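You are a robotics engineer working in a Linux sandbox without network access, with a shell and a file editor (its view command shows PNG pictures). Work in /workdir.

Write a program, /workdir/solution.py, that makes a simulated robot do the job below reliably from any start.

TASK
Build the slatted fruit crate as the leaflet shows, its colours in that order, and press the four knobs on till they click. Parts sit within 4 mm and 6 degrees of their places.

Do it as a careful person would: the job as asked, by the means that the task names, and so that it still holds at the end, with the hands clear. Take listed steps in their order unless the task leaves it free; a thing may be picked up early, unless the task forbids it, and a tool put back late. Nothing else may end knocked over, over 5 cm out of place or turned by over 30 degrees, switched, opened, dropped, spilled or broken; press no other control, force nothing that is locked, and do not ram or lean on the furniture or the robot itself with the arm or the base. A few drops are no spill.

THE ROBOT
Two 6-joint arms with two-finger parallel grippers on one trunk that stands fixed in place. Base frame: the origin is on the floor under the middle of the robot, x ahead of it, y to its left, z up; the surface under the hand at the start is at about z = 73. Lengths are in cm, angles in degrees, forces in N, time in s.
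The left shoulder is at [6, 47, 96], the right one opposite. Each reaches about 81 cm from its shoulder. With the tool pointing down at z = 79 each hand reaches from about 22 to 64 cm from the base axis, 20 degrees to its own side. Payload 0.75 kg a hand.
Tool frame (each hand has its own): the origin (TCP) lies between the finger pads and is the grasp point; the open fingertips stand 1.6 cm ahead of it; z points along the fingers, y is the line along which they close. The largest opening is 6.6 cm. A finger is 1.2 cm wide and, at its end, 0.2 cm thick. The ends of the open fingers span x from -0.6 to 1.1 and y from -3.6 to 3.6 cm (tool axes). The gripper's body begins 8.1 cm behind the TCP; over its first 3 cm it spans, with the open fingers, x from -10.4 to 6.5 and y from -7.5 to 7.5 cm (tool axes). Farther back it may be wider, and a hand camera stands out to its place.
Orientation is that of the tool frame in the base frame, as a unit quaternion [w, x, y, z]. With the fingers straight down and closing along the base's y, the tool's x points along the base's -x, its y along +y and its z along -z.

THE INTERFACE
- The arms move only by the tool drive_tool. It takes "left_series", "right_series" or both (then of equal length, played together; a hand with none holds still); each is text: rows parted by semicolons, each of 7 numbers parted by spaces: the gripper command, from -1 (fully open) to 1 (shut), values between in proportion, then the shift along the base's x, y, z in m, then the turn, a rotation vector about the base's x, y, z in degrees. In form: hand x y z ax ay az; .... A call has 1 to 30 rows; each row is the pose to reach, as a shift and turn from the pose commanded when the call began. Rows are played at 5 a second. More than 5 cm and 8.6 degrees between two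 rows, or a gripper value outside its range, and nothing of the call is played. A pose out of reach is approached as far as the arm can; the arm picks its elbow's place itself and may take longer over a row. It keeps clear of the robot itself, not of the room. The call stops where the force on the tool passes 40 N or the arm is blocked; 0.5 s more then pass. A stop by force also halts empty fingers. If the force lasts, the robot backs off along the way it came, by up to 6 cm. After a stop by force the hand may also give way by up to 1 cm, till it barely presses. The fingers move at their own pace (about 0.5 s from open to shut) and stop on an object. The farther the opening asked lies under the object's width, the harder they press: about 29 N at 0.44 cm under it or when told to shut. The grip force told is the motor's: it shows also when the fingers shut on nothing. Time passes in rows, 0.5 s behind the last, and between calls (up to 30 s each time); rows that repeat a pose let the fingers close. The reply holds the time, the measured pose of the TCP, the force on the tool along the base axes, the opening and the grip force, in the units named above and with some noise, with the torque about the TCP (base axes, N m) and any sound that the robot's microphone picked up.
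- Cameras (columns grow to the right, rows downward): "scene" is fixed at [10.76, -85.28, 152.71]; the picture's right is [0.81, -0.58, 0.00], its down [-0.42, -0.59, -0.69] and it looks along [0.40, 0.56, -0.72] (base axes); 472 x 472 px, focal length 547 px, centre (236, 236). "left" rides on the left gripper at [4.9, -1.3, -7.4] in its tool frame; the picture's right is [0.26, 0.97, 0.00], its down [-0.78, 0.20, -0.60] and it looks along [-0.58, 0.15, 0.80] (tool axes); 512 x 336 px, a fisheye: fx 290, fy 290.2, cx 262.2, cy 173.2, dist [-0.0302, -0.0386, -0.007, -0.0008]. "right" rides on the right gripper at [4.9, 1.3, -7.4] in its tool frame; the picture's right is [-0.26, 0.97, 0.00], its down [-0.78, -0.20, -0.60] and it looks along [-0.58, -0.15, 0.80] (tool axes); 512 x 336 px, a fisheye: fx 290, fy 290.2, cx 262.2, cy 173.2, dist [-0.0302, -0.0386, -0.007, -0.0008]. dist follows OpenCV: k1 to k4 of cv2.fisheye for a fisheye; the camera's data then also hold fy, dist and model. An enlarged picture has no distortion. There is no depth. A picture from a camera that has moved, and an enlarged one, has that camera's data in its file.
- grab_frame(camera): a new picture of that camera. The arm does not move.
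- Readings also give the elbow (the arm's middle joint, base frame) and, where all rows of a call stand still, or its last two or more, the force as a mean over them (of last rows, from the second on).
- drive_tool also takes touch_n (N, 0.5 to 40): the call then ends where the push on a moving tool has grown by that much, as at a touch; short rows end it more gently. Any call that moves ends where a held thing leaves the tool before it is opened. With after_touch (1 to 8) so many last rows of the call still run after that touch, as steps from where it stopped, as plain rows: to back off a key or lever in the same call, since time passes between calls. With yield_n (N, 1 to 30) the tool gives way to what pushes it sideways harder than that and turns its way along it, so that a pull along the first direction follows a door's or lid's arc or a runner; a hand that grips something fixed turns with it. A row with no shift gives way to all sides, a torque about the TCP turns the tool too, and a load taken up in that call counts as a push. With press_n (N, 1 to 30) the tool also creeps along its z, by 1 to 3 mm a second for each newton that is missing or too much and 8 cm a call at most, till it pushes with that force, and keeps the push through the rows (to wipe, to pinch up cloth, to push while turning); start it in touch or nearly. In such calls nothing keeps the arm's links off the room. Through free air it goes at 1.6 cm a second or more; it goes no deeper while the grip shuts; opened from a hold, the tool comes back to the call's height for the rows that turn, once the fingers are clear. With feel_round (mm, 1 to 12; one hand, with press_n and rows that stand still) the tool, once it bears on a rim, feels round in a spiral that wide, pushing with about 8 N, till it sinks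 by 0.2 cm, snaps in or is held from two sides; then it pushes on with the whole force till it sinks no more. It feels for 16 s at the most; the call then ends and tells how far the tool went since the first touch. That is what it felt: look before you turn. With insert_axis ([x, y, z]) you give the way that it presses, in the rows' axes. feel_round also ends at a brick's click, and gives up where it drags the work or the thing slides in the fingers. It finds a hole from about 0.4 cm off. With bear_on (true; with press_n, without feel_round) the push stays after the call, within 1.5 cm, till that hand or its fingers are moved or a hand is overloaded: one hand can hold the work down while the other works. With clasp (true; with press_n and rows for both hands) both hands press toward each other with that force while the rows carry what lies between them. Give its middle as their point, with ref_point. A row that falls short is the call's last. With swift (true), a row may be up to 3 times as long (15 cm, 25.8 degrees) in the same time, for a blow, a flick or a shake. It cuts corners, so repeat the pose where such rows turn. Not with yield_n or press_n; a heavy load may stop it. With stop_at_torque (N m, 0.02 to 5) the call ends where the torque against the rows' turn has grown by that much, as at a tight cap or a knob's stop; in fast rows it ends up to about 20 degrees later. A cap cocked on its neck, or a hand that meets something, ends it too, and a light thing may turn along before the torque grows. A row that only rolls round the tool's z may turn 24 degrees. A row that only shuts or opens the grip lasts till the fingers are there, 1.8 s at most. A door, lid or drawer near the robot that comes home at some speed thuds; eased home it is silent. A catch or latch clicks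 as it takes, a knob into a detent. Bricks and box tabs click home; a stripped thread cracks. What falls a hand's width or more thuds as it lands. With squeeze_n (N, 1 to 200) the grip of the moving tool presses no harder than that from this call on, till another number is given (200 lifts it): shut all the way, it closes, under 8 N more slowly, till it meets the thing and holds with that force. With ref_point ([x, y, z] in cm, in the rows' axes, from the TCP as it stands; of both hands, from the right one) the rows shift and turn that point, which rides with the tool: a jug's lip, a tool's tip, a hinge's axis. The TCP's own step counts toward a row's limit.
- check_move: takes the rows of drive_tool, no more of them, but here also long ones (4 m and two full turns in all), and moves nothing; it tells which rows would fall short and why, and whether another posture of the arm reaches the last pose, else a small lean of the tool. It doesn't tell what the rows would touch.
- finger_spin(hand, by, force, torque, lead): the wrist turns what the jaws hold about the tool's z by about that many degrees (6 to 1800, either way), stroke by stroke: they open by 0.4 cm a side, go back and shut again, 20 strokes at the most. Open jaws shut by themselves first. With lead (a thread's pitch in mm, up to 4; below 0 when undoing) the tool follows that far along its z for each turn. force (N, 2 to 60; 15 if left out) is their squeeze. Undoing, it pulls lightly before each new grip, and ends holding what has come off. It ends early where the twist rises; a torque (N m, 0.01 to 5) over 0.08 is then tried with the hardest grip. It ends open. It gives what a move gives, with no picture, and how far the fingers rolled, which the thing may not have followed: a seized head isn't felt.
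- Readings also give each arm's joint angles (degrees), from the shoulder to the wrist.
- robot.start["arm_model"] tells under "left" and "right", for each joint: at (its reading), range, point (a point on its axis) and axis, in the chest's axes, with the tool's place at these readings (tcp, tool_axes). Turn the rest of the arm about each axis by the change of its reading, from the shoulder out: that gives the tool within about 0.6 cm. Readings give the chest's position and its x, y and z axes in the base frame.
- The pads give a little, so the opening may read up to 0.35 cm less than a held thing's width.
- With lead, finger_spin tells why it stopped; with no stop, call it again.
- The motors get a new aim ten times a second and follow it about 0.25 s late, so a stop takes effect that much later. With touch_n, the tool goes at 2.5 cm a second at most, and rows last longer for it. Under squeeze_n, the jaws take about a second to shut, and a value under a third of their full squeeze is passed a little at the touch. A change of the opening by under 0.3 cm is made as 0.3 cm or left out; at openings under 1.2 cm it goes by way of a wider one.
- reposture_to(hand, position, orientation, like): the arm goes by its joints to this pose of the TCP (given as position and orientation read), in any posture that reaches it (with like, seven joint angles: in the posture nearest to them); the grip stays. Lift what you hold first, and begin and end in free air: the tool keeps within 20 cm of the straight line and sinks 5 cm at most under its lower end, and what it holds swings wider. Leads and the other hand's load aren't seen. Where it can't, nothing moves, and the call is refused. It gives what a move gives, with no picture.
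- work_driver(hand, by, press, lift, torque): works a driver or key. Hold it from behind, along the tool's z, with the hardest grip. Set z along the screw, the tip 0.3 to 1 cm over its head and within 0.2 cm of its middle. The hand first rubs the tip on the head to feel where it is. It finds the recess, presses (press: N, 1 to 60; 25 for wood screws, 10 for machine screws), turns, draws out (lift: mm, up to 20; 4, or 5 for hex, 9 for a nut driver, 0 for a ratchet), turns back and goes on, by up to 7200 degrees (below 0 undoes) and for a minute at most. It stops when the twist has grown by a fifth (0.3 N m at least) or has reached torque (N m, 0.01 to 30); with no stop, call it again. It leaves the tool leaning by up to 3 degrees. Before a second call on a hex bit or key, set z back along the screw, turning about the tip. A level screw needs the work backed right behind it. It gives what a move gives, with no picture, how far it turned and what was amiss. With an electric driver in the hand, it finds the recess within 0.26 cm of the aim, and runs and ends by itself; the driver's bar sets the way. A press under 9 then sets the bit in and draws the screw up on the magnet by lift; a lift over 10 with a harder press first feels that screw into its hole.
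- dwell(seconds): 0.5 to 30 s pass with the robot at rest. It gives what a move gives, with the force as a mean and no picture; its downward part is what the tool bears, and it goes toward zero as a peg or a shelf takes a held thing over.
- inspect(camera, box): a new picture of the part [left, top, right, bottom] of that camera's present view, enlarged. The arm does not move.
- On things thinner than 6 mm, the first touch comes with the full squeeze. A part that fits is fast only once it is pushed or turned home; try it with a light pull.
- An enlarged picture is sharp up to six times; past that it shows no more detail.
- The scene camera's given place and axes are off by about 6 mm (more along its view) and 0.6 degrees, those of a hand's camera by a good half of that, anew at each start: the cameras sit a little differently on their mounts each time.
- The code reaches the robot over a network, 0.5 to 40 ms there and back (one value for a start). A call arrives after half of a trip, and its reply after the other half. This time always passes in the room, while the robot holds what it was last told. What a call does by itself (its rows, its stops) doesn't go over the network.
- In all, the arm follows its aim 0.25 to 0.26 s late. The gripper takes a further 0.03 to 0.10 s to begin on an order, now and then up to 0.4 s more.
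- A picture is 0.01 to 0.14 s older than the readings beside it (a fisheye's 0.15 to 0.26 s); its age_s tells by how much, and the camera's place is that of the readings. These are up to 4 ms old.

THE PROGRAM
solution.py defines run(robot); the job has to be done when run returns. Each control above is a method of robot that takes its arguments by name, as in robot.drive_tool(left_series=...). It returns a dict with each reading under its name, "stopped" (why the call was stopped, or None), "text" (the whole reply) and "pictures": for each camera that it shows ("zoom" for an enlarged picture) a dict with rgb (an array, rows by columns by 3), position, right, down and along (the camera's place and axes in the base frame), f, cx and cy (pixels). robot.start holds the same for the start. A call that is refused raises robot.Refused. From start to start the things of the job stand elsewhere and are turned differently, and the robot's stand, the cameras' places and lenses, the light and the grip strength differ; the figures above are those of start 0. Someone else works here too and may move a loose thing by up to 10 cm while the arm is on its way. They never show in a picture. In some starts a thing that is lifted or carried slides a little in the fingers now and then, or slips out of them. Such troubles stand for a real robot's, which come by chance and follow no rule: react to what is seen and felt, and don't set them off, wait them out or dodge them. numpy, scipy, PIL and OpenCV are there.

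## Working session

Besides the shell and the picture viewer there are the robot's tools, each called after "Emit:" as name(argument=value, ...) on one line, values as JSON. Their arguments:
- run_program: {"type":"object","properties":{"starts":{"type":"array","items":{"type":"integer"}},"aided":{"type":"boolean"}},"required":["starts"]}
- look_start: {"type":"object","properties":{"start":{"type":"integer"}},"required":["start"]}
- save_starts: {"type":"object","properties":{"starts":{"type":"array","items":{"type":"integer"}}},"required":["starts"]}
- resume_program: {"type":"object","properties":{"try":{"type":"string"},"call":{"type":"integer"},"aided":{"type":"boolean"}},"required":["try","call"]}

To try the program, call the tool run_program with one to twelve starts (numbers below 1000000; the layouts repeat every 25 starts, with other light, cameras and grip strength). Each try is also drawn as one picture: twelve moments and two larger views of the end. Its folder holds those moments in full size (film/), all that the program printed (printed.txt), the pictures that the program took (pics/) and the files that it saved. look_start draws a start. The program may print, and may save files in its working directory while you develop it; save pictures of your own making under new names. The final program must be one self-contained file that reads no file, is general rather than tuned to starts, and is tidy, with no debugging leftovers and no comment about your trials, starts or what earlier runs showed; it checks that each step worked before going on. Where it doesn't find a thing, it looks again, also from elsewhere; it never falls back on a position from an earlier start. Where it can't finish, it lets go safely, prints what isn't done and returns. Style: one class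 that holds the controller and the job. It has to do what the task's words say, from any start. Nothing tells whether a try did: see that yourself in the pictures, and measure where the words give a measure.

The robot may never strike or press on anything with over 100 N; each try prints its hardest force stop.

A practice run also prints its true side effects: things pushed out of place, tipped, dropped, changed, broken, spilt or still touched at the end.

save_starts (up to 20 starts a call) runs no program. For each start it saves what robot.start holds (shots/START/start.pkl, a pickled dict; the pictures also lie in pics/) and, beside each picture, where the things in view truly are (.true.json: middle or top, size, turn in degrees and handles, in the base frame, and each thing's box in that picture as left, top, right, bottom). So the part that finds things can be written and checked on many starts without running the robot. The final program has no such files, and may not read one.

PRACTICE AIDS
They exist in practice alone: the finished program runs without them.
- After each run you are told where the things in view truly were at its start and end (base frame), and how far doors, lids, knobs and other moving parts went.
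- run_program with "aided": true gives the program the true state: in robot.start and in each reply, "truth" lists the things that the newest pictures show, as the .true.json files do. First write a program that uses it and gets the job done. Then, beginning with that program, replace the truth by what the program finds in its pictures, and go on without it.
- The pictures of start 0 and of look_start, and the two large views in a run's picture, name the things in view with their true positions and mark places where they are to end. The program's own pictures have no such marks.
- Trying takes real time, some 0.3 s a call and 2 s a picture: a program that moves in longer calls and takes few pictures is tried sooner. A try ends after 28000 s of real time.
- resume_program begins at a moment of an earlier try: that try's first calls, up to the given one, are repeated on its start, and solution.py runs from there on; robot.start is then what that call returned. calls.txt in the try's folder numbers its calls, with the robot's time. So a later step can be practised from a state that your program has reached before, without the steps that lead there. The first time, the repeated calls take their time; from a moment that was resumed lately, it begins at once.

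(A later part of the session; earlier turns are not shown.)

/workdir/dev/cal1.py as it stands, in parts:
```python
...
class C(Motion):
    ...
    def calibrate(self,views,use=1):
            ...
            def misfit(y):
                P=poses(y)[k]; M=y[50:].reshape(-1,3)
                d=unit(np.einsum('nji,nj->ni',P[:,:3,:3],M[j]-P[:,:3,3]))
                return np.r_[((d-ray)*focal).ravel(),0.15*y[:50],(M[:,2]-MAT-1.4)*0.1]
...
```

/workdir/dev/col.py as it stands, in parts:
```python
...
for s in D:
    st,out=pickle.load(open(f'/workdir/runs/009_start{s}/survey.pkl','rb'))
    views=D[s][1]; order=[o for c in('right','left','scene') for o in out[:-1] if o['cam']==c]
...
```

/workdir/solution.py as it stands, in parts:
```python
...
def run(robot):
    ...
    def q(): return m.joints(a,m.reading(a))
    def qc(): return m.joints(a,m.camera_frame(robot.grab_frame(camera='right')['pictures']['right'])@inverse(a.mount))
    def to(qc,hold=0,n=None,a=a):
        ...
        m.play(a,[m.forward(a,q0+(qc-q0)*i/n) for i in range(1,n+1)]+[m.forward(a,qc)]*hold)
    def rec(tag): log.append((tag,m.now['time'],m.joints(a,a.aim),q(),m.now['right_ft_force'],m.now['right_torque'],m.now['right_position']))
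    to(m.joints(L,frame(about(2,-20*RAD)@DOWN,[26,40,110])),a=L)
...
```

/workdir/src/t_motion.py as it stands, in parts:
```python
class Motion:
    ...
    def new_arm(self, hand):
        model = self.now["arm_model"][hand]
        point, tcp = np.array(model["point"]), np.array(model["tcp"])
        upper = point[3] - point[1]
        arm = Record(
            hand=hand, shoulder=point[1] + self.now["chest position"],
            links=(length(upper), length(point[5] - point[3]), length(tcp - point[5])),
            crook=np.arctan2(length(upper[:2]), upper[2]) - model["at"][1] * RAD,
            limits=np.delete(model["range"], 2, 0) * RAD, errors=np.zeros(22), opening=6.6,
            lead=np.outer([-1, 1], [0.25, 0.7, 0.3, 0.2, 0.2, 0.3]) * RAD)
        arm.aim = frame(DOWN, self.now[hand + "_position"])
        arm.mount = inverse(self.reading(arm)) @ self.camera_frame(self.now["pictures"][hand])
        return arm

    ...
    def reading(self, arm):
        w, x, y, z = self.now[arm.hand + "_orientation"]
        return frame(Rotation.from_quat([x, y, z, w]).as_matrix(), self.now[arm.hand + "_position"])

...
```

View /tmp/c.png

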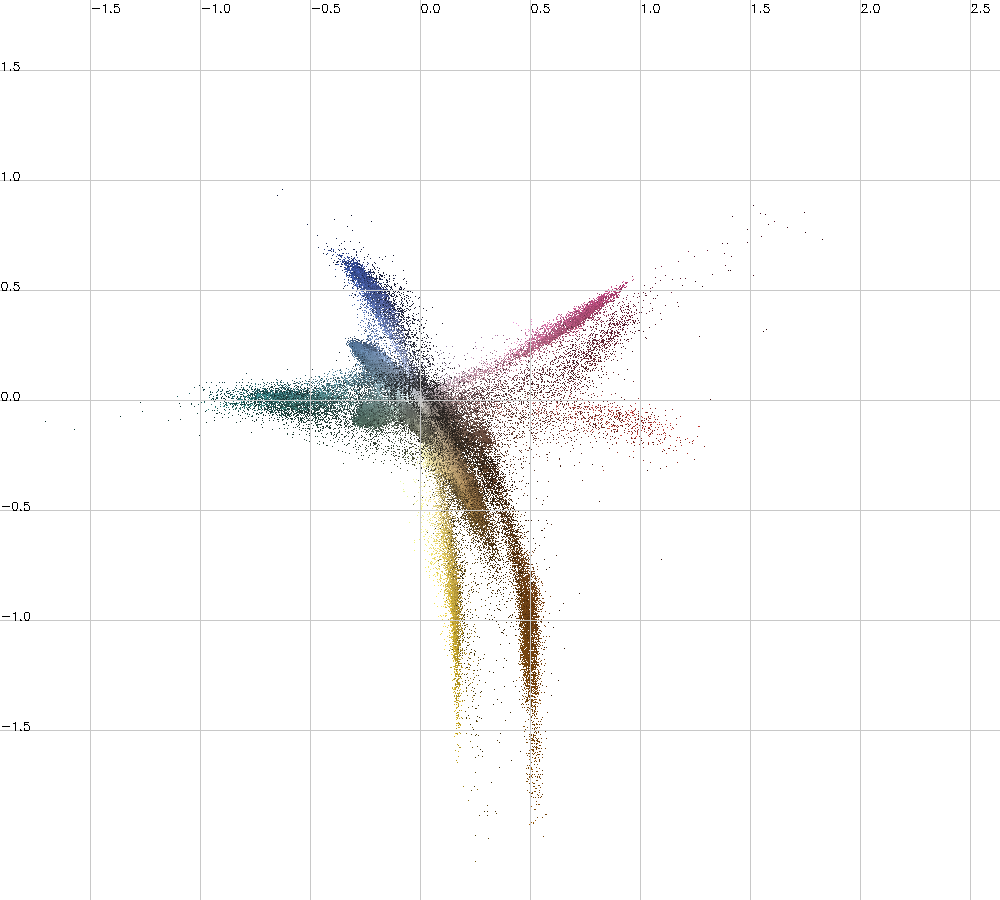

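View /tmp/t.png

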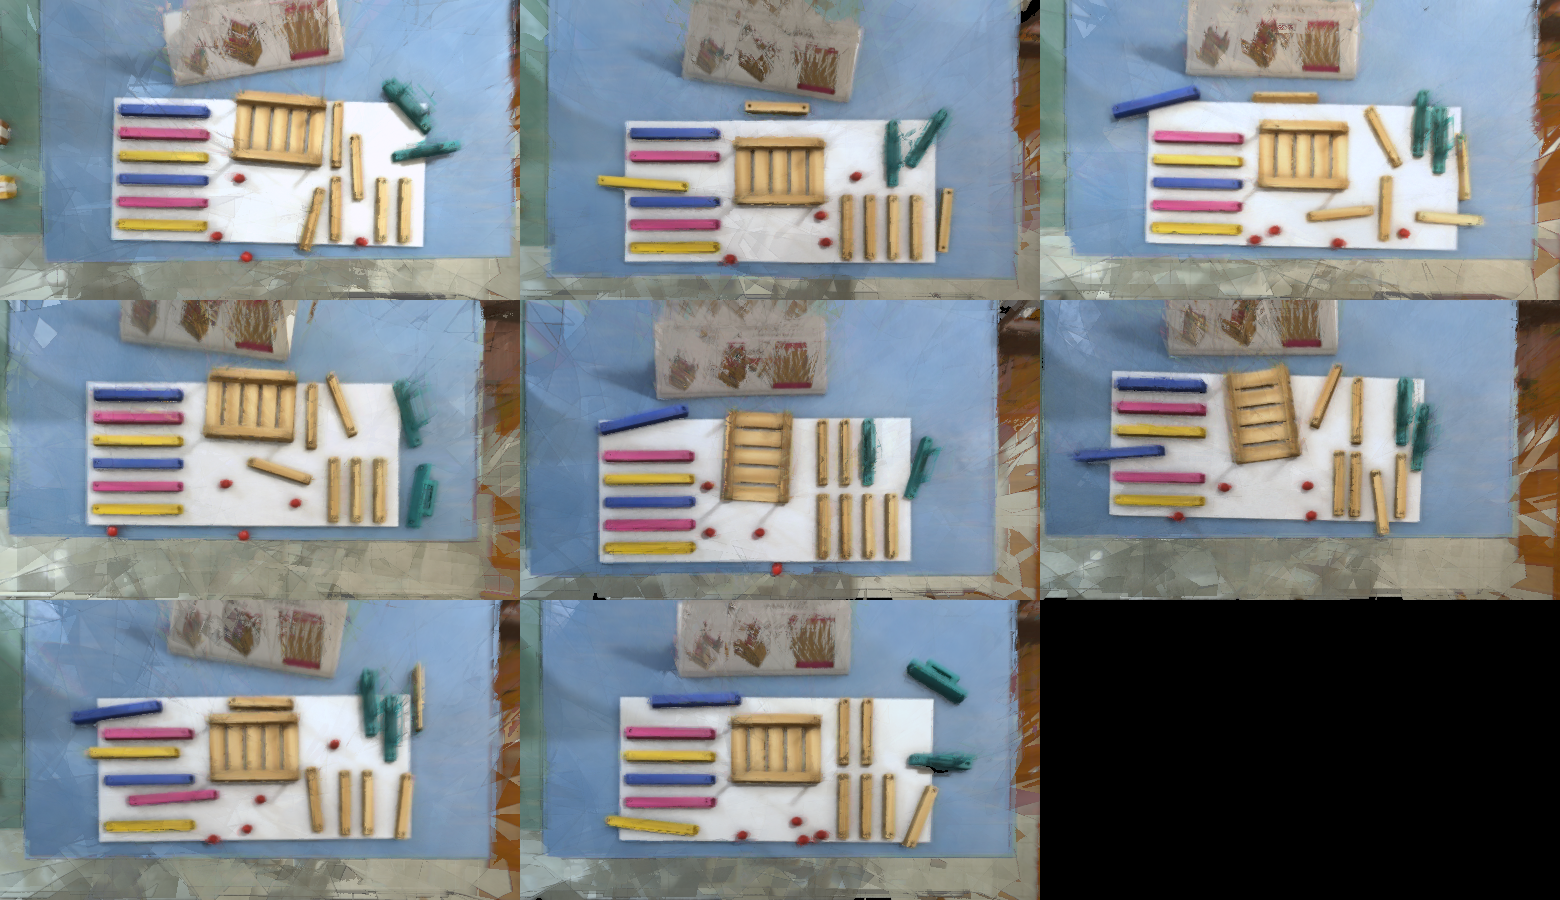

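```bash
cd /workdir
cat > src/a_head.py <<'EOF'
"""Builds the slatted fruit crate.

Both arms and the scene camera are calibrated on the slats' holes, the table is mapped, the crate floor is drawn
within the right arm's upright reach, and that arm threads the slats on the posts and presses the knobs on.
Whatever lies too far or on its side is first laid ready. Lengths are in cm, angles in radians, poses 4 x 4."""
import itertools
from types import SimpleNamespace as Record

import cv2
import numpy as np
from scipy.optimize import least_squares
from scipy.spatial import ConvexHull
from scipy.spatial.transform import Rotation

RAD = np.pi / 180
DOWN = np.diag([-1.0, 1.0, -1.0])
UP = np.array([0.0, 0.0, 1.0])
TABLE, MAT = 73.0, 73.9
MAT_HALF = np.array([17.75, 38.75])
POST_X, POST_Y, POST_TOP, FIRST_SEAT, THICK = 9.8, 6.8, 13.2, 2.0, 1.4
OPEN = 6.6
LEAFLET = [("short", "wood"), ("long", "blue"), ("short", "wood"), ("long", "yellow"), ("short", "wood"),
           ("long", "pink"), ("handle", "teal")]
# Hue, its half width (degrees) and least saturation in the plane of log(R/G) and log(B/G).
HUES = {"red": (-6, 14, 0.42), "pink": (27, 17, 0.33), "blue": (110, 17, 0.35), "table": (143, 19, 0.12),
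        "teal": (181, 16, 0.36), "yellow": (-81, 10, 0.48), "wood": (-61, 13, 0.22)}
CELL = 1 / 3
GRID = np.stack(np.meshgrid(np.arange(14, 92, CELL), np.arange(-82, 52, CELL), indexing="ij"), -1)


class Setback(Exception):
    """A step did not work and has to be tried anew."""


def turn(vector):
    vector = np.asarray(vector, float)
    return Rotation.from_rotvec(vector.reshape(-1, 3)).as_matrix().reshape(vector.shape + (3,))


def turn_of(matrix):
    return Rotation.from_matrix(matrix.reshape(-1, 3, 3)).as_rotvec().reshape(matrix.shape[:-1])


def about(axis, angle):
    """Rotation about x, y or z (0, 1, 2) by one angle or an array of them."""
    c, s = np.cos(angle), np.sin(angle)
    i, j = (axis + 1) % 3, (axis + 2) % 3
    matrix = np.zeros(np.shape(angle) + (3, 3))
    matrix[..., axis, axis] = 1
    matrix[..., i, i], matrix[..., i, j], matrix[..., j, i], matrix[..., j, j] = c, -s, s, c
    return matrix


def frame(rotation=np.eye(3), place=(0, 0, 0)):
    pose = np.zeros(np.broadcast_shapes(np.shape(rotation)[:-2], np.shape(place)[:-1]) + (4, 4))
    pose[..., :3, :3], pose[..., :3, 3], pose[..., 3, 3] = rotation, place, 1
    return pose


def step_frame(step):
    return frame(turn(step[..., 3:]), step[..., :3])


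def step_of(pose):
    return np.concatenate([pose[..., :3, 3], turn_of(pose[..., :3, :3])], -1)


def inverse(pose):
    back = np.swapaxes(pose[..., :3, :3], -1, -2)
    return frame(back, -(back @ pose[..., :3, 3:])[..., 0])


def carry(pose, points):
    """Points given in a pose's frame, in its parent's; many poses give one set each."""
    points = np.asarray(points, float)
    place = pose[..., :3, 3] if points.ndim == 1 or pose.ndim == 2 else pose[..., None, :3, 3]
    return points @ np.swapaxes(pose[..., :3, :3], -1, -2) + place


def shifted(pose, shift):
    return frame(pose[..., :3, :3], pose[..., :3, 3] + shift)


def length(vector):
    return np.linalg.norm(vector, axis=-1)


def unit(vector):
    return vector / (length(vector)[..., None] + 1e-12)


def wrap(angle, period=2 * np.pi):
    return (angle + period / 2) % period - period / 2


def yaw_of(pose):
    return np.arctan2(pose[..., 1, 0], pose[..., 0, 0])


def combos(*choices):
    """Every combination of the choices, as one array for each of them."""
    return np.array(list(itertools.product(*choices)), float).T


def block(xs, ys, zs):
    return combos(xs, ys, zs).T


def lathe(profile, x=0.0, y=0.0):
    angle = np.arange(24) * np.pi / 12
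    return np.vstack([np.c_[x + r * np.cos(angle), y + r * np.sin(angle), np.full(24, z)] for r, z in profile])


def planes_of(points):
    """Six outward planes round a convex piece: its faces if it has eight corners, else its bounding box."""
    if len(points) != 8:
        points = block(*zip(points.min(0), points.max(0)))
    planes = []
    for face in ((0, 1, 2), (4, 5, 6), (0, 1, 4), (2, 3, 6), (0, 2, 4), (1, 3, 5)):
        a, b, c = points[list(face)]
        normal = unit(np.cross(b - a, c - a))
        normal *= np.sign(normal @ (a - points.mean(0)))
        planes.append(np.r_[normal, -normal @ a])
    return np.array(planes)


def gap(planes, points):
    """How far each point lies outside each solid at least; below zero inside it."""
    return (np.tensordot(points, planes[..., :3], (-1, -1)) + planes[..., 3]).max(-1)


def entry(planes, eye, points):
    """Where the sight line to each point enters each solid: 0 at the eye, 1 at the point, infinite if never."""
    start = planes[..., :3] @ eye + planes[..., 3]
    slope = np.tensordot(points - eye, planes[..., :3], (-1, -1)) + 1e-9
    cross = -start / slope
    near, far = np.where(slope < 0, cross, -np.inf).max(-1), np.where(slope > 0, cross, np.inf).min(-1)
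    return np.where((near < far) & (far > 0), near, np.inf)


def shape_of(pieces, bores=()):
    """A thing made of convex pieces. Its edge samples hold place, direction, both faces' normals and outside."""
    edges = []
    for points in pieces:
        hull = ConvexHull(points)
        normals = hull.equations[:, :3]
        for face, others in enumerate(hull.neighbors):
            for corner, other in enumerate(others):
                if other > face and normals[face] @ normals[other] < 0.9999:
                    a, b = points[np.delete(hull.simplices[face], corner)]
                    count = int(np.ceil(length(b - a) / 0.55))
                    edges += [(a + (b - a) * (k + 0.5) / count, unit(b - a), normals[face], normals[other],
                               normals[face] + normals[other]) for k in range(count)]
    cloud = np.unique(np.round(np.array(edges)[:, 0] / 0.2), axis=0) * 0.2
    for x, z, side in bores:
        for inward in about(2, np.arange(16) * np.pi / 8)[..., 0]:
            edges.append(([x, 0, z] - 0.475 * inward, np.cross(UP, inward), side * UP, 0 * UP, inward))
    return Record(edges=np.array(edges), cloud=cloud, corners=np.vstack(pieces),
                  planes=np.array([planes_of(points) for points in pieces]))


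def slat_shape(post, extras=()):
    body = block((-post - 1.1, post + 1.1), (-1.1, 1.1), (-THICK / 2, THICK / 2))
    return shape_of([body, *extras], [(end * post, side * THICK / 2, side) for end in (-1, 1) for side in (-1, 1)])


SHAPES = {
    "short": slat_shape(POST_Y),
    "long": slat_shape(POST_X),
    "handle": slat_shape(POST_Y, [block((-4.3, 4.3), (-0.7, 0.7), (2.9, 4.1)),
                                  block((-4.0, -2.8), (-0.6, 0.6), (0.7, 2.9)),
                                  block((2.8, 4.0), (-0.6, 0.6), (0.7, 2.9))]),
    "knob": shape_of([lathe([(0.9, -1.1), (1.15, -0.2), (1.15, 0.3), (0.85, 1.0), (0.5, 1.1)])]),
    "crate": shape_of(
        [block((-10.9, 10.9), (y - 1.1, y + 1.1), (0.6, FIRST_SEAT)) for y in (-POST_Y, POST_Y)]
        + [block((x - 1.8, x + 1.8), (-7.9, 7.9), (0, 0.6)) for x in np.linspace(-9.1, 9.1, 5)]
        + [lathe([(0.4, FIRST_SEAT), (0.4, POST_TOP - 0.5), (0.2, POST_TOP)], x, y)
           for x in (-POST_X, POST_X) for y in (-POST_Y, POST_Y)]),
}


def fingers(inner, outer):
    """The room that the two fingers take up in the tool frame at all openings from inner to outer."""
    def finger(side):
        return np.array([[(0.45, 3.0)[back] * across + 0.1, side * (outer / 2 + (0.25, 2.4)[back] if out else inner / 2),
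                          (1.6, -7.0)[back]] for across in (-1, 1) for out in (0, 1) for back in (0, 1)])
    return [finger(-1), finger(1)]


GRIPPER_BODY = [block((-2.2, 2.2), (-7.5, 7.5), (-11.2, -8.0)), block((-3.2, 6.6), (-3.4, 3.4), (-24.0, -7.0)),
                block((-10.6, -3.2), (-2.6, 2.6), (-15.0, -8.1))]


def bent(angle, dist):
    square = angle * angle
    return angle * (1 + square * (dist[0] + square * (dist[1] + square * (dist[2] + square * dist[3]))))


def pixels(view, points):
    local = carry(inverse(view.pose), points)
    side = length(local[..., :2]) + 1e-9
    angle = np.minimum(np.arctan2(side, local[..., 2]), 1.35)
    radius = np.tan(angle) if view.dist is None else bent(angle, view.dist)
    return local[..., :2] * (radius / side)[..., None] * view.focal + view.centre


def rays(view, spots):
    flat = (spots - view.centre) / view.focal
    table = np.linspace(0, 1.35, 400)
    angle = np.arctan(length(flat)) if view.dist is None else np.interp(length(flat), bent(table, view.dist), table)
    return np.concatenate([unit(flat) * np.sin(angle)[..., None], np.cos(angle)[..., None]], -1)


def on_level(pose, ray, height):
    way = ray @ pose[:3, :3].T
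    return pose[:3, 3] + way * ((height - pose[2, 3]) / np.minimum(way[..., 2], -1e-3))[..., None]


def likeness(colours, name):
    logs = np.log(colours + 8)
    a, b = logs[..., 0] - logs[..., 1], logs[..., 2] - logs[..., 1]
    hue, width, least = HUES[name]
    off = wrap(np.arctan2(b, a) - hue * RAD) / (width * RAD)
    return np.clip((np.hypot(a, b) / least - 0.7) / 0.6, 0, 1) / (1 + off ** 6)


EOF
cat > src/b_arm.py <<'EOF'
class CrateBuilder:
    def __init__(self, robot):
        self.robot = robot
        self.now = robot.start
        self.left, self.right = self.new_arm("left"), self.new_arm("right")
        self.scene_error = np.eye(4)
        self.balance = {}
        self.parts, self.crate, self.site = [], None, None
        self.mat, self.table, self.leaflet = None, None, []

    # Arms

    def new_arm(self, hand):
        model = self.now["arm_model"][hand]
        point, tcp = np.array(model["point"]), np.array(model["tcp"])
        upper = point[3] - point[1]
        arm = Record(hand=hand, shoulder=point[1] + self.now["chest position"],
                     links=(length(upper), length(point[5] - point[3]), length(tcp - point[5])),
                     crook=np.arctan2(length(upper[:2]), upper[2]) - model["at"][1] * RAD,
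                     limits=np.delete(model["range"], 2, 0) * RAD, errors=np.zeros(22), opening=OPEN, load=None,
                     aim=frame(DOWN, self.now[hand + "_position"]))
        arm.mount = inverse(self.reading(arm)) @ self.camera_frame(self.now["pictures"][hand])
        return arm

    def reading(self, arm):
        w, x, y, z = self.now[arm.hand + "_orientation"]
        return frame(Rotation.from_quat([x, y, z, w]).as_matrix(), self.now[arm.hand + "_position"])

    @staticmethod
    def forward(arm, q):
        upper, fore, hand = arm.links
        base = about(2, q[..., 0])
        forearm = base @ about(1, q[..., 1] + q[..., 2])
        tool = forearm @ about(2, q[..., 3]) @ about(1, q[..., 4]) @ about(2, q[..., 5])
        elbow = arm.shoulder + upper * (base @ about(1, q[..., 1] + arm.crook))[..., 2]
        return frame(tool, elbow + fore * forearm[..., 2] + hand * tool[..., 2])

    @staticmethod
    def joints(arm, pose):
        upper, fore, hand = arm.links
        wrist = pose[..., :3, 3] - hand * pose[..., :3, 2] - arm.shoulder
        bend = np.arccos(np.clip((length(wrist) ** 2 - upper ** 2 - fore ** 2) / (2 * upper * fore), -1, 1))
        swing = np.arctan2(wrist[..., 1], wrist[..., 0])
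        lean = np.arctan2(length(wrist[..., :2]), wrist[..., 2])
        lean = lean - np.arctan2(fore * np.sin(bend), upper + fore * np.cos(bend))
        rest = np.swapaxes(about(2, swing) @ about(1, lean + bend), -1, -2) @ pose[..., :3, :3]
        return np.stack([swing, lean - arm.crook, bend + arm.crook, np.arctan2(rest[..., 1, 2], rest[..., 0, 2]),
                         np.arccos(np.clip(rest[..., 2, 2], -1, 1)),
                         np.arctan2(rest[..., 2, 1], -rest[..., 2, 0])], -1)

    @staticmethod
    def joint_errors(arm, q, errors):
        """How far the joints truly are from their readings: an offset each, and sag under the arm's weight."""
        forearm = about(1, q[..., 1] + q[..., 2])
        wrist = forearm @ about(2, q[..., 3])
        tool = (wrist @ about(1, q[..., 4]))[..., 2]
        lever = np.cross(UP, tool)
        elbow = 3.7 * forearm[..., 0, 2] + 0.8 * tool[..., 0]
        loads = np.stack([0 * elbow, elbow + 6.7 * np.sin(q[..., 1] + arm.crook) - 5, elbow - 3,
                          (lever * forearm[..., 2]).sum(-1), (lever * wrist[..., 1]).sum(-1), 0 * elbow], -1)
        return errors[:6] + loads * np.r_[0, errors[18:22], 0]

    def true_tool(self, arm, q, errors=None):
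        errors = arm.errors if errors is None else errors
        base = shifted(frame(turn(errors[15:18])), errors[12:15] + arm.shoulder) @ frame(place=-arm.shoulder)
        return base @ self.forward(arm, q + self.joint_errors(arm, q, errors))

    def true_joints(self, arm, pose):
        """The joint readings at which the tool truly has this pose."""
        base = shifted(frame(turn(arm.errors[15:18])), arm.errors[12:15] + arm.shoulder) @ frame(place=-arm.shoulder)
        q = self.joints(arm, inverse(base) @ pose)
        return q - self.joint_errors(arm, q - arm.errors[:6], arm.errors)

    def tool(self, arm):
        return self.true_tool(arm, self.joints(arm, self.reading(arm)))

EOF
cat > src/d_see.py <<'EOF'
    # Cameras

    @staticmethod
    def camera_frame(picture):
        axes = np.array([picture["right"], picture["down"], picture["along"]]).T
        return frame(turn(turn_of(axes)), picture["position"])

    def new_view(self, picture, arm, whole=None):
        """A picture with its camera's true pose; an enlarged one of a hand's camera refers to the whole one."""
        view = Record(rgb=picture["rgb"], arm=arm, camera=arm.hand if arm else "scene", dist=picture.get("dist"),
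                      given=self.camera_frame(picture), centre=np.array([picture["cx"], picture["cy"]]),
                      focal=np.array([picture["f"], picture.get("fy") or picture["f"]]), masks=np.zeros((0, 6, 4)))
        if arm:
            view.q = whole.q if whole else self.joints(arm, view.given @ inverse(arm.mount))
            view.zoom = inverse(whole.given) @ view.given if whole else np.eye(4)
            view.opening = self.now[arm.hand + "_opening"]
        self.locate(view)
        return view

    def locate(self, view):
        if view.arm is None:
            view.pose = self.scene_error @ view.given
            return
        view.tool = self.true_tool(view.arm, view.q)
        view.pose = view.tool @ view.arm.mount @ step_frame(view.arm.errors[6:12]) @ view.zoom
        view.masks = np.array([planes_of(points) for points in fingers(view.opening, view.opening)])
        view.masks[..., 3] -= 0.08
        view.masks = view.masks @ inverse(view.tool)

    def colours(self, view, points):
        """The white-balanced colours at rows of points, and whether the picture holds them."""
        spots = pixels(view, points).astype(np.float32)
        within = ((spots > 1) & (spots < np.array(view.rgb.shape[1::-1]) - 2)).all(-1)
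        if view.dist is not None:
            within &= length((spots - view.centre) / view.focal) < 0.88
        colours = cv2.remap(view.rgb.astype(np.float32), spots, None, cv2.INTER_LINEAR)
        return colours * self.balance.get(view.camera, 1), within

    def balance_white(self, views):
        points = np.dstack([GRID[66:132:2, 110:320:2], np.full((33, 105), MAT)])
        self.balance = {}
        for camera in {view.camera for view in views}:
            seen = [self.colours(view, points) for view in views if view.camera == camera]
            colours = np.vstack([colours[within] for colours, within in seen])
            bright = colours[colours.min(1) >= np.percentile(colours.min(1), 75)]
            white = np.median(bright[bright.max(1) <= max(250, np.percentile(bright.max(1), 20))], 0)
            self.balance[camera] = (white.mean() / white).astype(np.float32)

    @staticmethod
    def find_holes(view):
        """The sight lines to dark spots in coloured surroundings that have the size of a slat's hole."""
        value = cv2.GaussianBlur(view.rgb.max(2).astype(np.float32), (0, 0), 0.6)
        around = cv2.morphologyEx(value, cv2.MORPH_CLOSE, cv2.getStructuringElement(cv2.MORPH_ELLIPSE, (21, 21)))
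        dark = (around - value) / (around + 10)
        _, label, stats, _ = cv2.connectedComponentsWithStats(np.uint8(dark > 0.42))
        found = []
        for number, (x, y, w, h, area) in enumerate(stats):
            margin = min(x, y, value.shape[1] - x - w, value.shape[0] - y - h)
            if area < max(7, 0.5 * w * h) or max(w, h) > 21 or margin < 4:
                continue
            box = np.s_[y - 3:y + h + 3, x - 3:x + w + 3]
            near = cv2.dilate(np.uint8(label[box] == number), np.ones((3, 3)))
            ring = view.rgb[box][cv2.dilate(near, np.ones((3, 3))) > near].astype(float)
            if np.percentile(ring.min(1) / (ring.max(1) + 1), 70) > 0.75 or np.percentile(ring.max(1), 15) < 50:
                continue
            moments = cv2.moments(np.clip((dark[box] - 0.2) / 0.4, 0, 1) * near)
            spot = np.array([moments["m10"], moments["m01"]]) / moments["m00"] + [x - 3, y - 3]
            place = on_level(view.pose, rays(view, spot), MAT + THICK)
            size = np.pi * abs(np.linalg.det(pixels(view, place + 0.48 * np.eye(3)[:2]) - spot))
            if 0.35 * size < area < 1.9 * size and 15 < place[0] < 80 and -75 < place[1] < 50:
                found.append(spot)
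        return rays(view, np.reshape(found, (-1, 2)))

    def calibrate(self, views):
        """Adjusts both arms' errors, the cameras' mounts and the holes' places till all views agree on the holes."""
        groups = [[view for view in views if view.camera == camera] for camera in ("right", "left", "scene")]
        views, arms = sum(groups, []), (self.right, self.left)
        holes = [self.find_holes(view) for view in views]
        marks = np.zeros((0, 3))
        for view, sights in zip(views, holes):
            for place in on_level(view.pose, sights, MAT + THICK) if view.arm is None else []:
                if length(marks - place).min(initial=9) > 1:
                    marks = np.vstack([marks, place])
        if len(marks) < 6:
            raise Setback("too few holes in the scene camera's view")
        nudges = turn(combos(range(-7, 8), range(-7, 8), range(-6, 7, 2)).T * RAD)
        poses = [view.pose for view in views]
        for k, (view, sights) in enumerate(zip(views, holes)):
            if view.arm and len(sights):
                miss = 1 - (sights @ np.swapaxes(nudges, 1, 2) @ unit(carry(inverse(view.pose), marks)).T).max(2)
                poses[k] = view.pose @ frame(nudges[np.exp(-miss / RAD ** 2).sum(1).argmax()])
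        usual = np.r_[np.array([1, 1, 1, 2, 2, 2]) * RAD, [0.4] * 3, [0.6 * RAD] * 3, [0.5] * 3, [0.2 * RAD] * 3,
                      np.array([0.15, 0.15, 0.6, 0.6]) * RAD]
        usual = np.r_[usual, usual, [0.8] * 3, [0.7 * RAD] * 3]
        readings = [np.array([view.q for view in group]) for group in groups[:2]]
        fixed = np.array([view.given for view in groups[2]])

        def cameras(errors):
            hands = [self.true_tool(arm, q, own) @ arm.mount @ step_frame(own[6:12])
                     for arm, q, own in zip(arms, readings, (errors[:22], errors[22:44]))]
            return np.concatenate(hands + [fixed[0] @ step_frame(errors[44:]) @ inverse(fixed[0]) @ fixed])

        def misfit(unknown):
            pose, places = cameras(unknown[:50] * usual)[seen_in], unknown[50:].reshape(-1, 3)
            way = unit(np.einsum("nji,nj->ni", pose[:, :3, :3], places[mark] - pose[:, :3, 3]))
            return np.r_[((way - sight) * sharpness).ravel(), 0.15 * unknown[:50], 0.1 * (places[:, 2] - MAT - THICK)]

        found = np.zeros(50)
        for stage, (gate, scale) in enumerate(((1.5, 2), (1.0, 1), (0.7, 0.4), (0.35, 0.3))):
            matches = []
            for k, sights in enumerate(holes):
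                for ray in sights if stage or len(sights) > 4 or views[k].arm is None else []:
                    off = length(np.cross(carry(inverse(poses[k]), marks), ray))
                    if off.min() < gate:
                        matches.append((k, off.argmin(), *ray))
                    elif stage == 2 and off.min() > 2:
                        matches.append((k, len(marks), *ray))
                        marks = np.vstack([marks, on_level(poses[k], ray, MAT + THICK)])
            matches = np.array(matches)
            kept = np.bincount(matches[:, 1].astype(int), minlength=len(marks)) >= 3
            if kept.sum() < 6:
                raise Setback("the cameras do not agree on the holes")
            matches, marks = matches[kept[matches[:, 1].astype(int)]], marks[kept]
            seen_in, mark = matches[:, 0].astype(int), (np.cumsum(kept) - 1)[matches[:, 1].astype(int)]
            sight, sharpness = matches[:, 2:], np.array([min(view.focal[0], 900) for view in views])[seen_in, None]
            result = least_squares(misfit, np.r_[found, marks.ravel()], loss="cauchy" if stage else "soft_l1",
                                   f_scale=scale, max_nfev=25, ftol=1e-4)
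            found, marks = result.x[:50], result.x[50:].reshape(-1, 3)
            poses = cameras(found * usual)
        misses = length(result.fun[:3 * len(mark)].reshape(-1, 3))
        for arm in arms:
            own = misses[[views[k].arm is arm for k in seen_in]]
            self.note("calibration", arm.hand, len(own), np.median(own), np.percentile(own, 90))
            if (own < 1.5).sum() < 25:
                raise Setback(f"the {arm.hand} arm's views do not agree on the holes")
        errors = found * usual
        lift = MAT + THICK - np.median(marks[:, 2])
        errors[[14, 36]] += lift
        self.right.errors, self.left.errors = errors[:22], errors[22:44]
        self.scene_error = shifted(poses[-1], lift * UP) @ inverse(fixed[-1])
        for view in views:
            self.locate(view)

    # Fitting shapes to pictures

    def solids(self, without=()):
        """The planes of all known things' pieces, with the colour of each piece."""
        things = [thing for thing in self.parts + [self.crate]
                  if thing is not None and not any(thing is other for other in without)]
        planes = [SHAPES[thing.kind].planes @ inverse(thing.pose) for thing in things]
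        colours = [thing.colour for thing, own in zip(things, planes) for _ in own]
        return np.concatenate(planes + [np.zeros((0, 6, 4))]), np.array(colours, str)

    def edge_shifts(self, part, pose, view, reach, others):
        """Seeks the part's visible edges within reach of where the pose puts them."""
        shape, eye = SHAPES[part.kind], view.pose[:3, 3]
        place, along, one, other, outside = np.swapaxes(shape.edges @ pose[:3, :3].T, 0, 1)
        place = place + pose[:3, 3]
        sight = unit(place - eye)
        facing = np.stack([(one * sight).sum(1), (other * sight).sum(1)])
        outline = (facing[0] < 0) != (facing[1] < 0)
        crease = (facing.max(0) < -0.15) & ((one * other).sum(1) < 0.6)
        across = unit(np.cross(along, sight))
        across *= np.sign((across * outside).sum(1))[:, None]
        usable = np.flatnonzero((outline | crease) & (length(np.cross(along, sight)) > 0.2))
        place, across, outline = place[usable], across[usable], outline[usable]
        own = shape.planes @ inverse(pose)
        beside = place + 0.12 * across * outline[:, None]
        own_entry, foreign = entry(own, eye, beside), entry(np.concatenate([others[0], view.masks]), eye, beside)
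        alike = np.r_[others[1] == part.colour, np.zeros(len(view.masks), bool)]
        bore = length(other[usable]) == 0
        usable = ~(foreign < np.where(alike, np.inf, 1)).any(1)
        usable &= (own_entry.min(1) > np.where(outline & ~bore, 9e9, 0.97))
        place, across, outline = place[usable], across[usable], outline[usable]
        if not len(place):
            return None
        scale = length(pixels(view, place + 0.01 * across) - pixels(view, place)) / 0.01 + 1e-6
        step = np.maximum(0.7 / scale, reach / 9)
        colours, within = self.colours(view, place[:, None] + np.arange(-12, 13)[:, None] * (across * step[:, None])[:, None])
        like = likeness(colours, part.colour)
        inner, outer = (like[:, 0:19] + like[:, 1:20]) / 2, (like[:, 5:24] + like[:, 6:25]) / 2
        slope = length(colours[:, 4:23] - colours[:, 2:21])
        contrast = inner * np.where(outline[:, None], 1 - 0.85 * outer, outer)
        score = slope * contrast * np.exp(-(np.arange(-9, 10) * step[:, None] / (reach + 1 / scale[:, None])) ** 2)
        rows, best = np.arange(len(place)), np.clip(score.argmax(1), 1, 17)
        around = np.stack([slope[rows, best + k] for k in (-1, 0, 1)])
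        bend = np.minimum(around[0] - 2 * around[1] + around[2], -1e-3)
        shift = (best - 9 + np.clip(0.5 * (around[0] - around[2]) / bend, -1, 1)) * step
        strength = np.clip((score[rows, best] - 4) / 16, 0, 1)
        keep = within[:, 8:17].all(1) & within[rows, best + 1] & within[rows, best + 5]
        return Record(place=place[keep], across=across[keep], shift=shift[keep], scale=scale[keep],
                      strength=strength[keep], outline=outline[keep])

    def fit(self, part, views, pose, doubt, reaches, noise=0.03):
        """Moves a part's shape onto its edges in the views, starting from a pose with this doubt (cm, degrees,
        in its own axes). Returns the pose, the share of its outline that agrees, and how much of it was in view."""
        others = self.solids(without=[part])
        near = gap(others[0], pose[:3, 3]) < 30
        others, prior = (others[0][near], others[1][near]), pose
        stiffness = np.diag(1 / (np.array(doubt) * [1, 1, 1, RAD, RAD, RAD]) ** 2)
        for reach in reaches:
            found = [self.edge_shifts(part, pose, view, reach, others) for view in views]
            found = [edges for edges in found if edges and len(edges.place)]
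            if not found:
                return prior, 0.0, 0
            place, across, shift, scale, strength, outline = (
                np.concatenate([getattr(edges, name) for edges in found])
                for name in ("place", "across", "shift", "scale", "strength", "outline"))
            share = np.concatenate([np.full(len(edges.place), min(1, 30 / len(edges.place))) for edges in found])
            normal, lever = across @ pose[:3, :3], carry(inverse(pose), place)
            rows, step = np.c_[normal, np.cross(lever, normal)], np.zeros(6)
            spread, drift = np.hypot(0.5 / scale, noise), step_of(inverse(prior) @ pose)
            for blur in (reach / 2, reach / 4, reach / 8, reach / 8):
                weight = strength * share / spread ** 2 / (1 + ((rows @ step - shift) / np.hypot(spread, blur)) ** 2) ** 2
                step = np.linalg.solve(rows.T * weight @ rows + stiffness, rows.T * weight @ shift - stiffness @ drift)
            pose = pose @ step_frame(step)
        agrees = strength * np.exp(-((rows @ step - shift) / (2 * spread)) ** 2)
        weight = outline * np.minimum(scale, 15)
        return pose, float(agrees @ weight / (weight.sum() + 1e-9)), int(outline.sum())

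    # The map of the table

    def top_view(self, views):
        """For each colour, the share of the views that show it in each cell just over the mat."""
        points = np.dstack([GRID, np.full(GRID.shape[:2], MAT + 0.25)])
        total = np.full(GRID.shape[:2], 1e-3, np.float32)
        shares = {name: 0 * total for name in list(HUES) + ["white"]}
        for view in views:
            colours, within = self.colours(view, points)
            way = points[within] - view.pose[:3, 3]
            colours, brightest = colours[within], colours[within].max(1)
            weight = np.minimum(view.focal[0] / length(way), 10) * unit(way)[:, 2] ** 2
            weight *= (brightest > 75) | (brightest - colours.min(1) > 22)
            weight *= entry(view.masks, view.pose[:3, 3], points[within]).min(1, initial=9) > 1
            total[within] += weight
            for name in HUES:
                shares[name][within] += weight * likeness(colours, name)
            shares["white"][within] += weight * (colours.min(1) > 0.86 * brightest)
        return {name: share / total for name, share in shares.items()}

    @staticmethod
    def footprint(centre, yaw, half, cells=GRID):
        local = (cells - centre) @ about(2, yaw)[:2, :2]
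        return np.clip((half - abs(local)) / CELL + 0.5, 0, 1).prod(-1).astype(np.float32)

    def best_rectangle(self, share, half, yaws, rim=1.0):
        """Where a rectangle best covers a share map while its rim does not: score, centre and yaw."""
        span = np.arange(-int((length(half) + rim) / CELL) - 1, int((length(half) + rim) / CELL) + 2) * CELL
        cells, best = np.stack(np.meshgrid(span, span, indexing="ij"), -1), (-9, None, None)
        for yaw in yaws:
            body, wider = (self.footprint(0, yaw, size, cells) for size in (half, half + rim))
            kernel = body / body.sum() - 0.5 * (wider - body) / (wider - body).sum()
            score = cv2.filter2D(share, -1, kernel, borderType=cv2.BORDER_CONSTANT)
            if score.max() > best[0]:
                best = (score.max(), GRID.reshape(-1, 2)[score.argmax()], yaw)
        return best

    def ground(self, places):
        on_mat = (abs((places[..., :2] - self.mat[:2, 3]) @ self.mat[:2, :2]) < MAT_HALF).all(-1)
        return np.where(on_mat, MAT, TABLE)

    def map_furniture(self, shares):
        score, centre, yaw = self.best_rectangle(shares["white"] - shares["table"], MAT_HALF, np.arange(-12, 12.1, 0.5) * RAD, 3)
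        if score < 0.4:
            raise Setback("the mat is not in view")
        self.mat = frame(about(2, yaw), [*centre, MAT])
        top = np.maximum(shares["table"], self.footprint(centre, yaw, MAT_HALF + 0.5))
        self.table = cv2.morphologyEx(np.uint8(top > 0.5), cv2.MORPH_OPEN, np.ones((3, 3)))

    def map_leaflet(self):
        """Whatever hides the table behind the mat and is no part stands as a wall."""
        local = (GRID - self.mat[:2, 3]) @ self.mat[:2, :2]
        hidden = (self.table == 0) & (local[..., 0] > MAT_HALF[0]) & (abs(local[..., 1]) < MAT_HALF[1])
        for thing in self.parts + [self.crate]:
            corners = carry(thing.pose, SHAPES[thing.kind].corners)[:, :2].astype(np.float32)
            centre, size, angle = cv2.minAreaRect(corners)
            hidden &= self.footprint(np.array(centre), angle * RAD, np.array(size) / 2 + 1.5) == 0
        hidden = cv2.morphologyEx(np.uint8(hidden), cv2.MORPH_OPEN, np.ones((9, 9)))
        count, label, stats, _ = cv2.connectedComponentsWithStats(hidden)
        if count > 1:
            outline = cv2.convexHull(GRID[label == 1 + stats[1:, 4].argmax()].astype(np.float32))[:, 0]
            sides = np.roll(outline, -1, 0) - outline
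            front = (length(sides) * (abs(unit(sides)[:, 1]) > 0.8) * (outline[:, 0] + sides[:, 0] / 2 < outline[:, 0].mean())).argmax()
            wall = frame(about(2, wrap(np.arctan2(-sides[front, 0], sides[front, 1]), np.pi)))
            flat = outline @ wall[:2, :2]
            self.leaflet = [carry(wall, block((flat[:, 0].min(), flat[:, 0].min() + 20), (flat[:, 1].min(), flat[:, 1].max()), (TABLE, TABLE + 34)))]

    def recognise(self, part, centre, yaw, views):
        """Tries the ways in which a part can lie at this place and keeps the one that fits best."""
        flat = frame(about(2, yaw), [*centre, self.ground(centre)])
        if part.kind == "crate":
            guesses, doubt = [flat], (1, 1, 0.1, 0.5, 0.5, 5)
        elif part.kind == "knob":
            guesses, doubt = [shifted(flat, 1.1 * UP)], (1, 1, 0.5, 1, 1, 1)
        else:
            rolls = (0, 95, -95) if part.kind == "handle" else (0, 30, -30, 90)
            shifts = [[0, np.sign(roll) * (part.kind == "handle"), 1.0 if roll else 0.7] for roll in rolls]
            guesses = [flat @ frame(about(0, roll * RAD), shift) for roll, shift in zip(rolls, shifts)]
            doubt = (1, 1, 0.5, 10, 3, 5)
        views = sorted(views, key=lambda view: -self.worth(view, flat[:3, 3]))[:10]
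        fits = [self.fit(part, views, guess, doubt, (1.0, 0.6, 0.4, 0.25, 0.25), 0.05) for guess in guesses]
        self.note(part.kind, part.colour, [round(fit[1], 2) for fit in fits])
        part.pose, quality, _ = max(fits, key=lambda fit: fit[1])
        return quality

    def worth(self, view, place):
        """How large a view shows a place; zero where it does not show it."""
        shown = self.colours(view, place[None, None])[1].all() and entry(view.masks, view.pose[:3, 3], place).min(initial=9) > 1
        return shown * view.focal[0] / length(place - view.pose[:3, 3])

    def map_parts(self, shares, views):
        """Finds the crate and all parts that are neither built in nor held."""
        self.parts = [part for part in self.parts if part.state != "loose"]
        sizes = {"crate": (10.9, 7.9), "long": (10.9, 1.1), "short": (7.9, 1.1), "handle": (7.9, 1.2), "knob": (0.9, 0.9)}
        found = []
        for kind, colour in [("crate", "wood")] + 2 * LEAFLET + 4 * [("knob", "red")]:
            half = np.array(sizes[kind])
            score, centre, yaw = self.best_rectangle(shares[colour], half, np.arange(0, 1 if kind == "knob" else 180, 3) * RAD)
            self.note("found", kind, colour, score, centre, yaw / RAD)
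            if score > 0.35:
                shares[colour] = shares[colour] * (1 - self.footprint(centre, yaw, half + 0.6))
                part = Record(kind=kind, colour=colour, state="loose", pose=frame(about(2, yaw), [*centre, self.ground(centre) + 0.7]))
                found.append((part, centre, yaw))
        self.crate, self.parts = found[0][0], self.parts + [part for part, _, _ in found[1:]]
        for part, centre, yaw in found:
            self.recognise(part, centre, yaw, views)

    def note(self, *words):
        pass
EOF
cat > dev/off.py <<'EOF'
import sys,pickle,types,time,glob
exec(compile(''.join(open(f).read() for f in sorted(glob.glob('/workdir/src/[a-p]_*.py'))),'/tmp/all.py','exec'))
open('/tmp/all.py','w').write(''.join(open(f).read() for f in sorted(glob.glob('/workdir/src/[a-p]_*.py'))))
np.set_printoptions(precision=2,suppress=True,linewidth=200)
def load(s):
    st,out=pickle.load(open(f'/workdir/runs/009_start{s}/survey.pkl','rb'))
    m=CrateBuilder(types.SimpleNamespace(start=st)); arms=dict(left=m.left,right=m.right)
    views=[m.new_view(o['pic'],arms.get(o['cam'])) for o in out[:-1]]
    return m,views,st
def draw(m,view,things,z=2,poses=None):
    im=cv2.resize(view.rgb,None,fx=z,fy=z,interpolation=cv2.INTER_CUBIC)
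    for i,p in enumerate(things):
        e=m.edge_shifts(p,p.pose if poses is None else poses[i],view,0.25,m.solids([p]))
        if e is None: continue
        for a,b,s,o in zip(pixels(view,e.place),pixels(view,e.place+e.across*e.shift[:,None]),e.strength,e.outline):
            cv2.circle(im,tuple(np.int32((a+.5)*z-.5)),1,(0,255,0) if o else (0,255,255),-1)
            if s>.3: cv2.circle(im,tuple(np.int32((b+.5)*z-.5)),0,(255,0,0),-1)
    return im
def truth_of(p,truth):
    nm={'crate':'crate floor','knob':'crate knob','handle':'handle slat','short':'short slat'}.get(p.kind,f'long {p.colour} slat')
    c=p.pose[:3,3]+p.pose[:3,2]*{'crate':6.6,'handle':1.7}.get(p.kind,0)
    T=[t for t in truth if t['name']==nm]
    if not T: return None,None
    t=min(T,key=lambda t:length(c-t['centre'])); return t,c-t['centre']
EOF
cat > dev/per1.py <<'EOF'
exec(open('/workdir/dev/off.py').read())
for s in sys.argv[1:]:
    m,views,st=load(s); t0=time.time(); m.calibrate(views); m.balance_white(views); t1=time.time()
    sh=m.top_view(views); m.map_furniture(sh); t2=time.time(); notes=[]; m.note=lambda *w: notes.append(w)
    m.map_parts(sh,views); m.map_leaflet(); t3=time.time()
    print('start',s,'t %.1f %.1f %.1f'%(t1-t0,t2-t1,t3-t2),'mat',m.mat[:2,3],yaw_of(m.mat)/RAD,'leaflet',m.leaflet[0][[0,2],:2].ravel(), 'min score',min(n[3] for n in notes if n[0]=='found'),len(m.parts))
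    Q=[n[2] for n in notes if n[0]!='found']; D=[truth_of(p,st['truth']) for p in [m.crate]+m.parts]; mean=np.median([d for t,d in D],0)
    for p,(t,d),q in zip([m.crate]+m.parts,D,Q):
        tilt=np.degrees(np.arccos(p.pose[2,2])); dy=wrap(yaw_of(p.pose)/RAD-t['yaw'],180)
        if p.kind=='knob': print('   knob',p.pose[:3,3],q,end=''); continue
        if t['tilt'] or abs(tilt-t['tilt'])>4 or length(d-mean)>.25 or max(q)<.5 or p.kind=='crate': print('  ',p.kind,p.colour,d-mean,'dyaw %.1f tilt %.0f/%d'%(dy,tilt,t['tilt']),q)
    print(); del m.note; pickle.dump((m.__dict__|{'robot':None},views,st),open(f'/tmp/map{s}.pkl','wb'))
EOF
python dev/per1.py 0 2 3 5
```

```text
start 0 t 2.8 2.2 11.2 mat [ 47. -17.] -1.5 leaflet [ 74.9  -36.75  67.9    7.92] min score 0.60793924 18
   crate wood [-0.04  0.06  0.03] dyaw 0.8 tilt 0/0 [0.76]
   long blue [-0.33  0.11 -0.09] dyaw 0.4 tilt 1/0 [0.76, 0.52, 0.73, 0.48]
   long yellow [-0.35  0.   -0.13] dyaw 0.4 tilt 0/0 [0.72, 0.6, 0.72, 0.52]
   long pink [-0.35  0.07 -0.09] dyaw 0.5 tilt 0/0 [0.77, 0.36, 0.77, 0.47]
   handle teal [ 0.27 -0.11  0.08] dyaw 0.1 tilt 1/0 [0.66, 0.22, 0.13]
   long blue [-0.26  0.27 -0.08] dyaw 0.4 tilt 1/0 [0.73, 0.65, 0.73, 0.61]
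   short wood [ 0.08 -0.24  0.02] dyaw 0.4 tilt 0/0 [0.74, 0.74, 0.73, 0.46]
   long yellow [-0.3   0.17 -0.1 ] dyaw 0.4 tilt 0/0 [0.82, 0.51, 0.82, 0.47]
   long pink [-0.27  0.21 -0.1 ] dyaw 0.3 tilt 0/0 [0.71, 0.65, 0.71, 0.56]
   handle teal [ 0.23 -0.21  0.04] dyaw 0.7 tilt 1/0 [0.7, 0.13, 0.13]
   knob [ 25.65 -11.5   74.05] [0.78]   knob [30.96 -4.25 75.07] [0.89]   knob [ 29.49 -40.05  74.82] [0.87]   knob [ 45.22 -10.    75.11] [0.89]
start 2 t 3.1 2.2 10.6 mat [ 42.33 -15.  ] 0.0 leaflet [ 64.28 -33.1   70.88  10.48] min score 0.58344233 18
   crate wood [0.08 0.09 0.06] dyaw 0.2 tilt 0/0 [0.7]
   short wood [-0.04 -0.09  0.4 ] dyaw -0.1 tilt 1/0 [0.69, 0.68, 0.68, 0.4]
   handle teal [ 0.04 -0.08  0.26] dyaw 0.2 tilt 1/0 [0.67, 0.13, 0.11]
   long blue [ 0.13 -0.06 -0.3 ] dyaw -1.0 tilt 2/0 [0.66, 0.56, 0.67, 0.58]
   short wood [ 0.   -0.07  0.3 ] dyaw -0.1 tilt 1/0 [0.76, 0.76, 0.76, 0.49]
   handle teal [ 0.1  -0.1   0.33] dyaw -0.1 tilt 1/0 [0.67, 0.21, 0.12]
   knob [25.29 -2.86 75.06] [1.0]   knob [ 29.59 -26.68  74.69] [0.9]   knob [ 46.05 -34.08  75.05] [0.84]   knob [ 36.13 -25.28  75.16] [0.84]
start 3 t 2.1 2.1 10.0 mat [ 46.   -15.33] -1.0 leaflet [ 69.73 -29.74  70.88  13.88] min score 0.45888156 18
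   crate wood [-0.08  0.03  0.06] dyaw -0.3 tilt 0/0 [0.71]
   short wood [ 0.06 -0.06  0.09] dyaw -0.6 tilt 28/29 [0.68, 0.68, 0.5, 0.3]
   short wood [-0.13 -0.19  0.18] dyaw -0.5 tilt 22/21 [0.56, 0.57, 0.43, 0.32]
   short wood [-7.52 -7.7   0.77] dyaw -2.0 tilt 86/29 [0.78, 0.72, 0.76, 0.83]
   knob [29.76 -3.86 75.09] [0.62]   knob [ 29.24 -24.48  74.83] [0.69]   knob [32.35 -8.69 75.13] [0.71]   knob [ 31.77 -40.9   74.92] [0.9]
start 5 t 2.3 2.0 10.3 mat [ 51.33 -10.67] -0.5 leaflet [ 72.54 -34.07  80.64  20.31] min score 0.70825684 18
   crate wood [ 0.1  -0.04 -0.05] dyaw -0.7 tilt 0/0 [0.63]
   long blue [ 0.22  0.27 -0.21] dyaw -0.5 tilt 1/0 [0.69, 0.68, 0.62, 0.53]
   long yellow [ 0.15  0.35 -0.29] dyaw -0.4 tilt 1/0 [0.73, 0.67, 0.54, 0.56]
   long pink [ 0.2   0.32 -0.23] dyaw -0.4 tilt 1/0 [0.72, 0.72, 0.72, 0.43]
   handle teal [-0.14 -0.21  0.08] dyaw -1.0 tilt 9/10 [0.65, 0.14, 0.14]
   short wood [-0.29 -0.08  0.  ] dyaw -0.6 tilt 1/0 [0.84, 0.84, 0.6, 0.47]
   long blue [ 0.36  0.14 -0.25] dyaw -0.4 tilt 2/0 [0.59, 0.59, 0.54, 0.5]
   long yellow [ 0.31  0.23 -0.23] dyaw -0.5 tilt 3/0 [0.73, 0.72, 0.73, 0.63]
   long pink [ 0.3   0.19 -0.2 ] dyaw -0.5 tilt 1/0 [0.63, 0.63, 0.6, 0.55]
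   handle teal [-0.37  0.    0.03] dyaw -0.2 tilt 97/97 [0.3, 0.35, 0.5]
   knob [31.83 21.78 74.31] [0.84]   knob [ 31.06 -11.02  74.25] [0.92]   knob [ 39.12 -23.93  74.98] [0.93]   knob [43.88 -6.38 75.04] [0.93]
```

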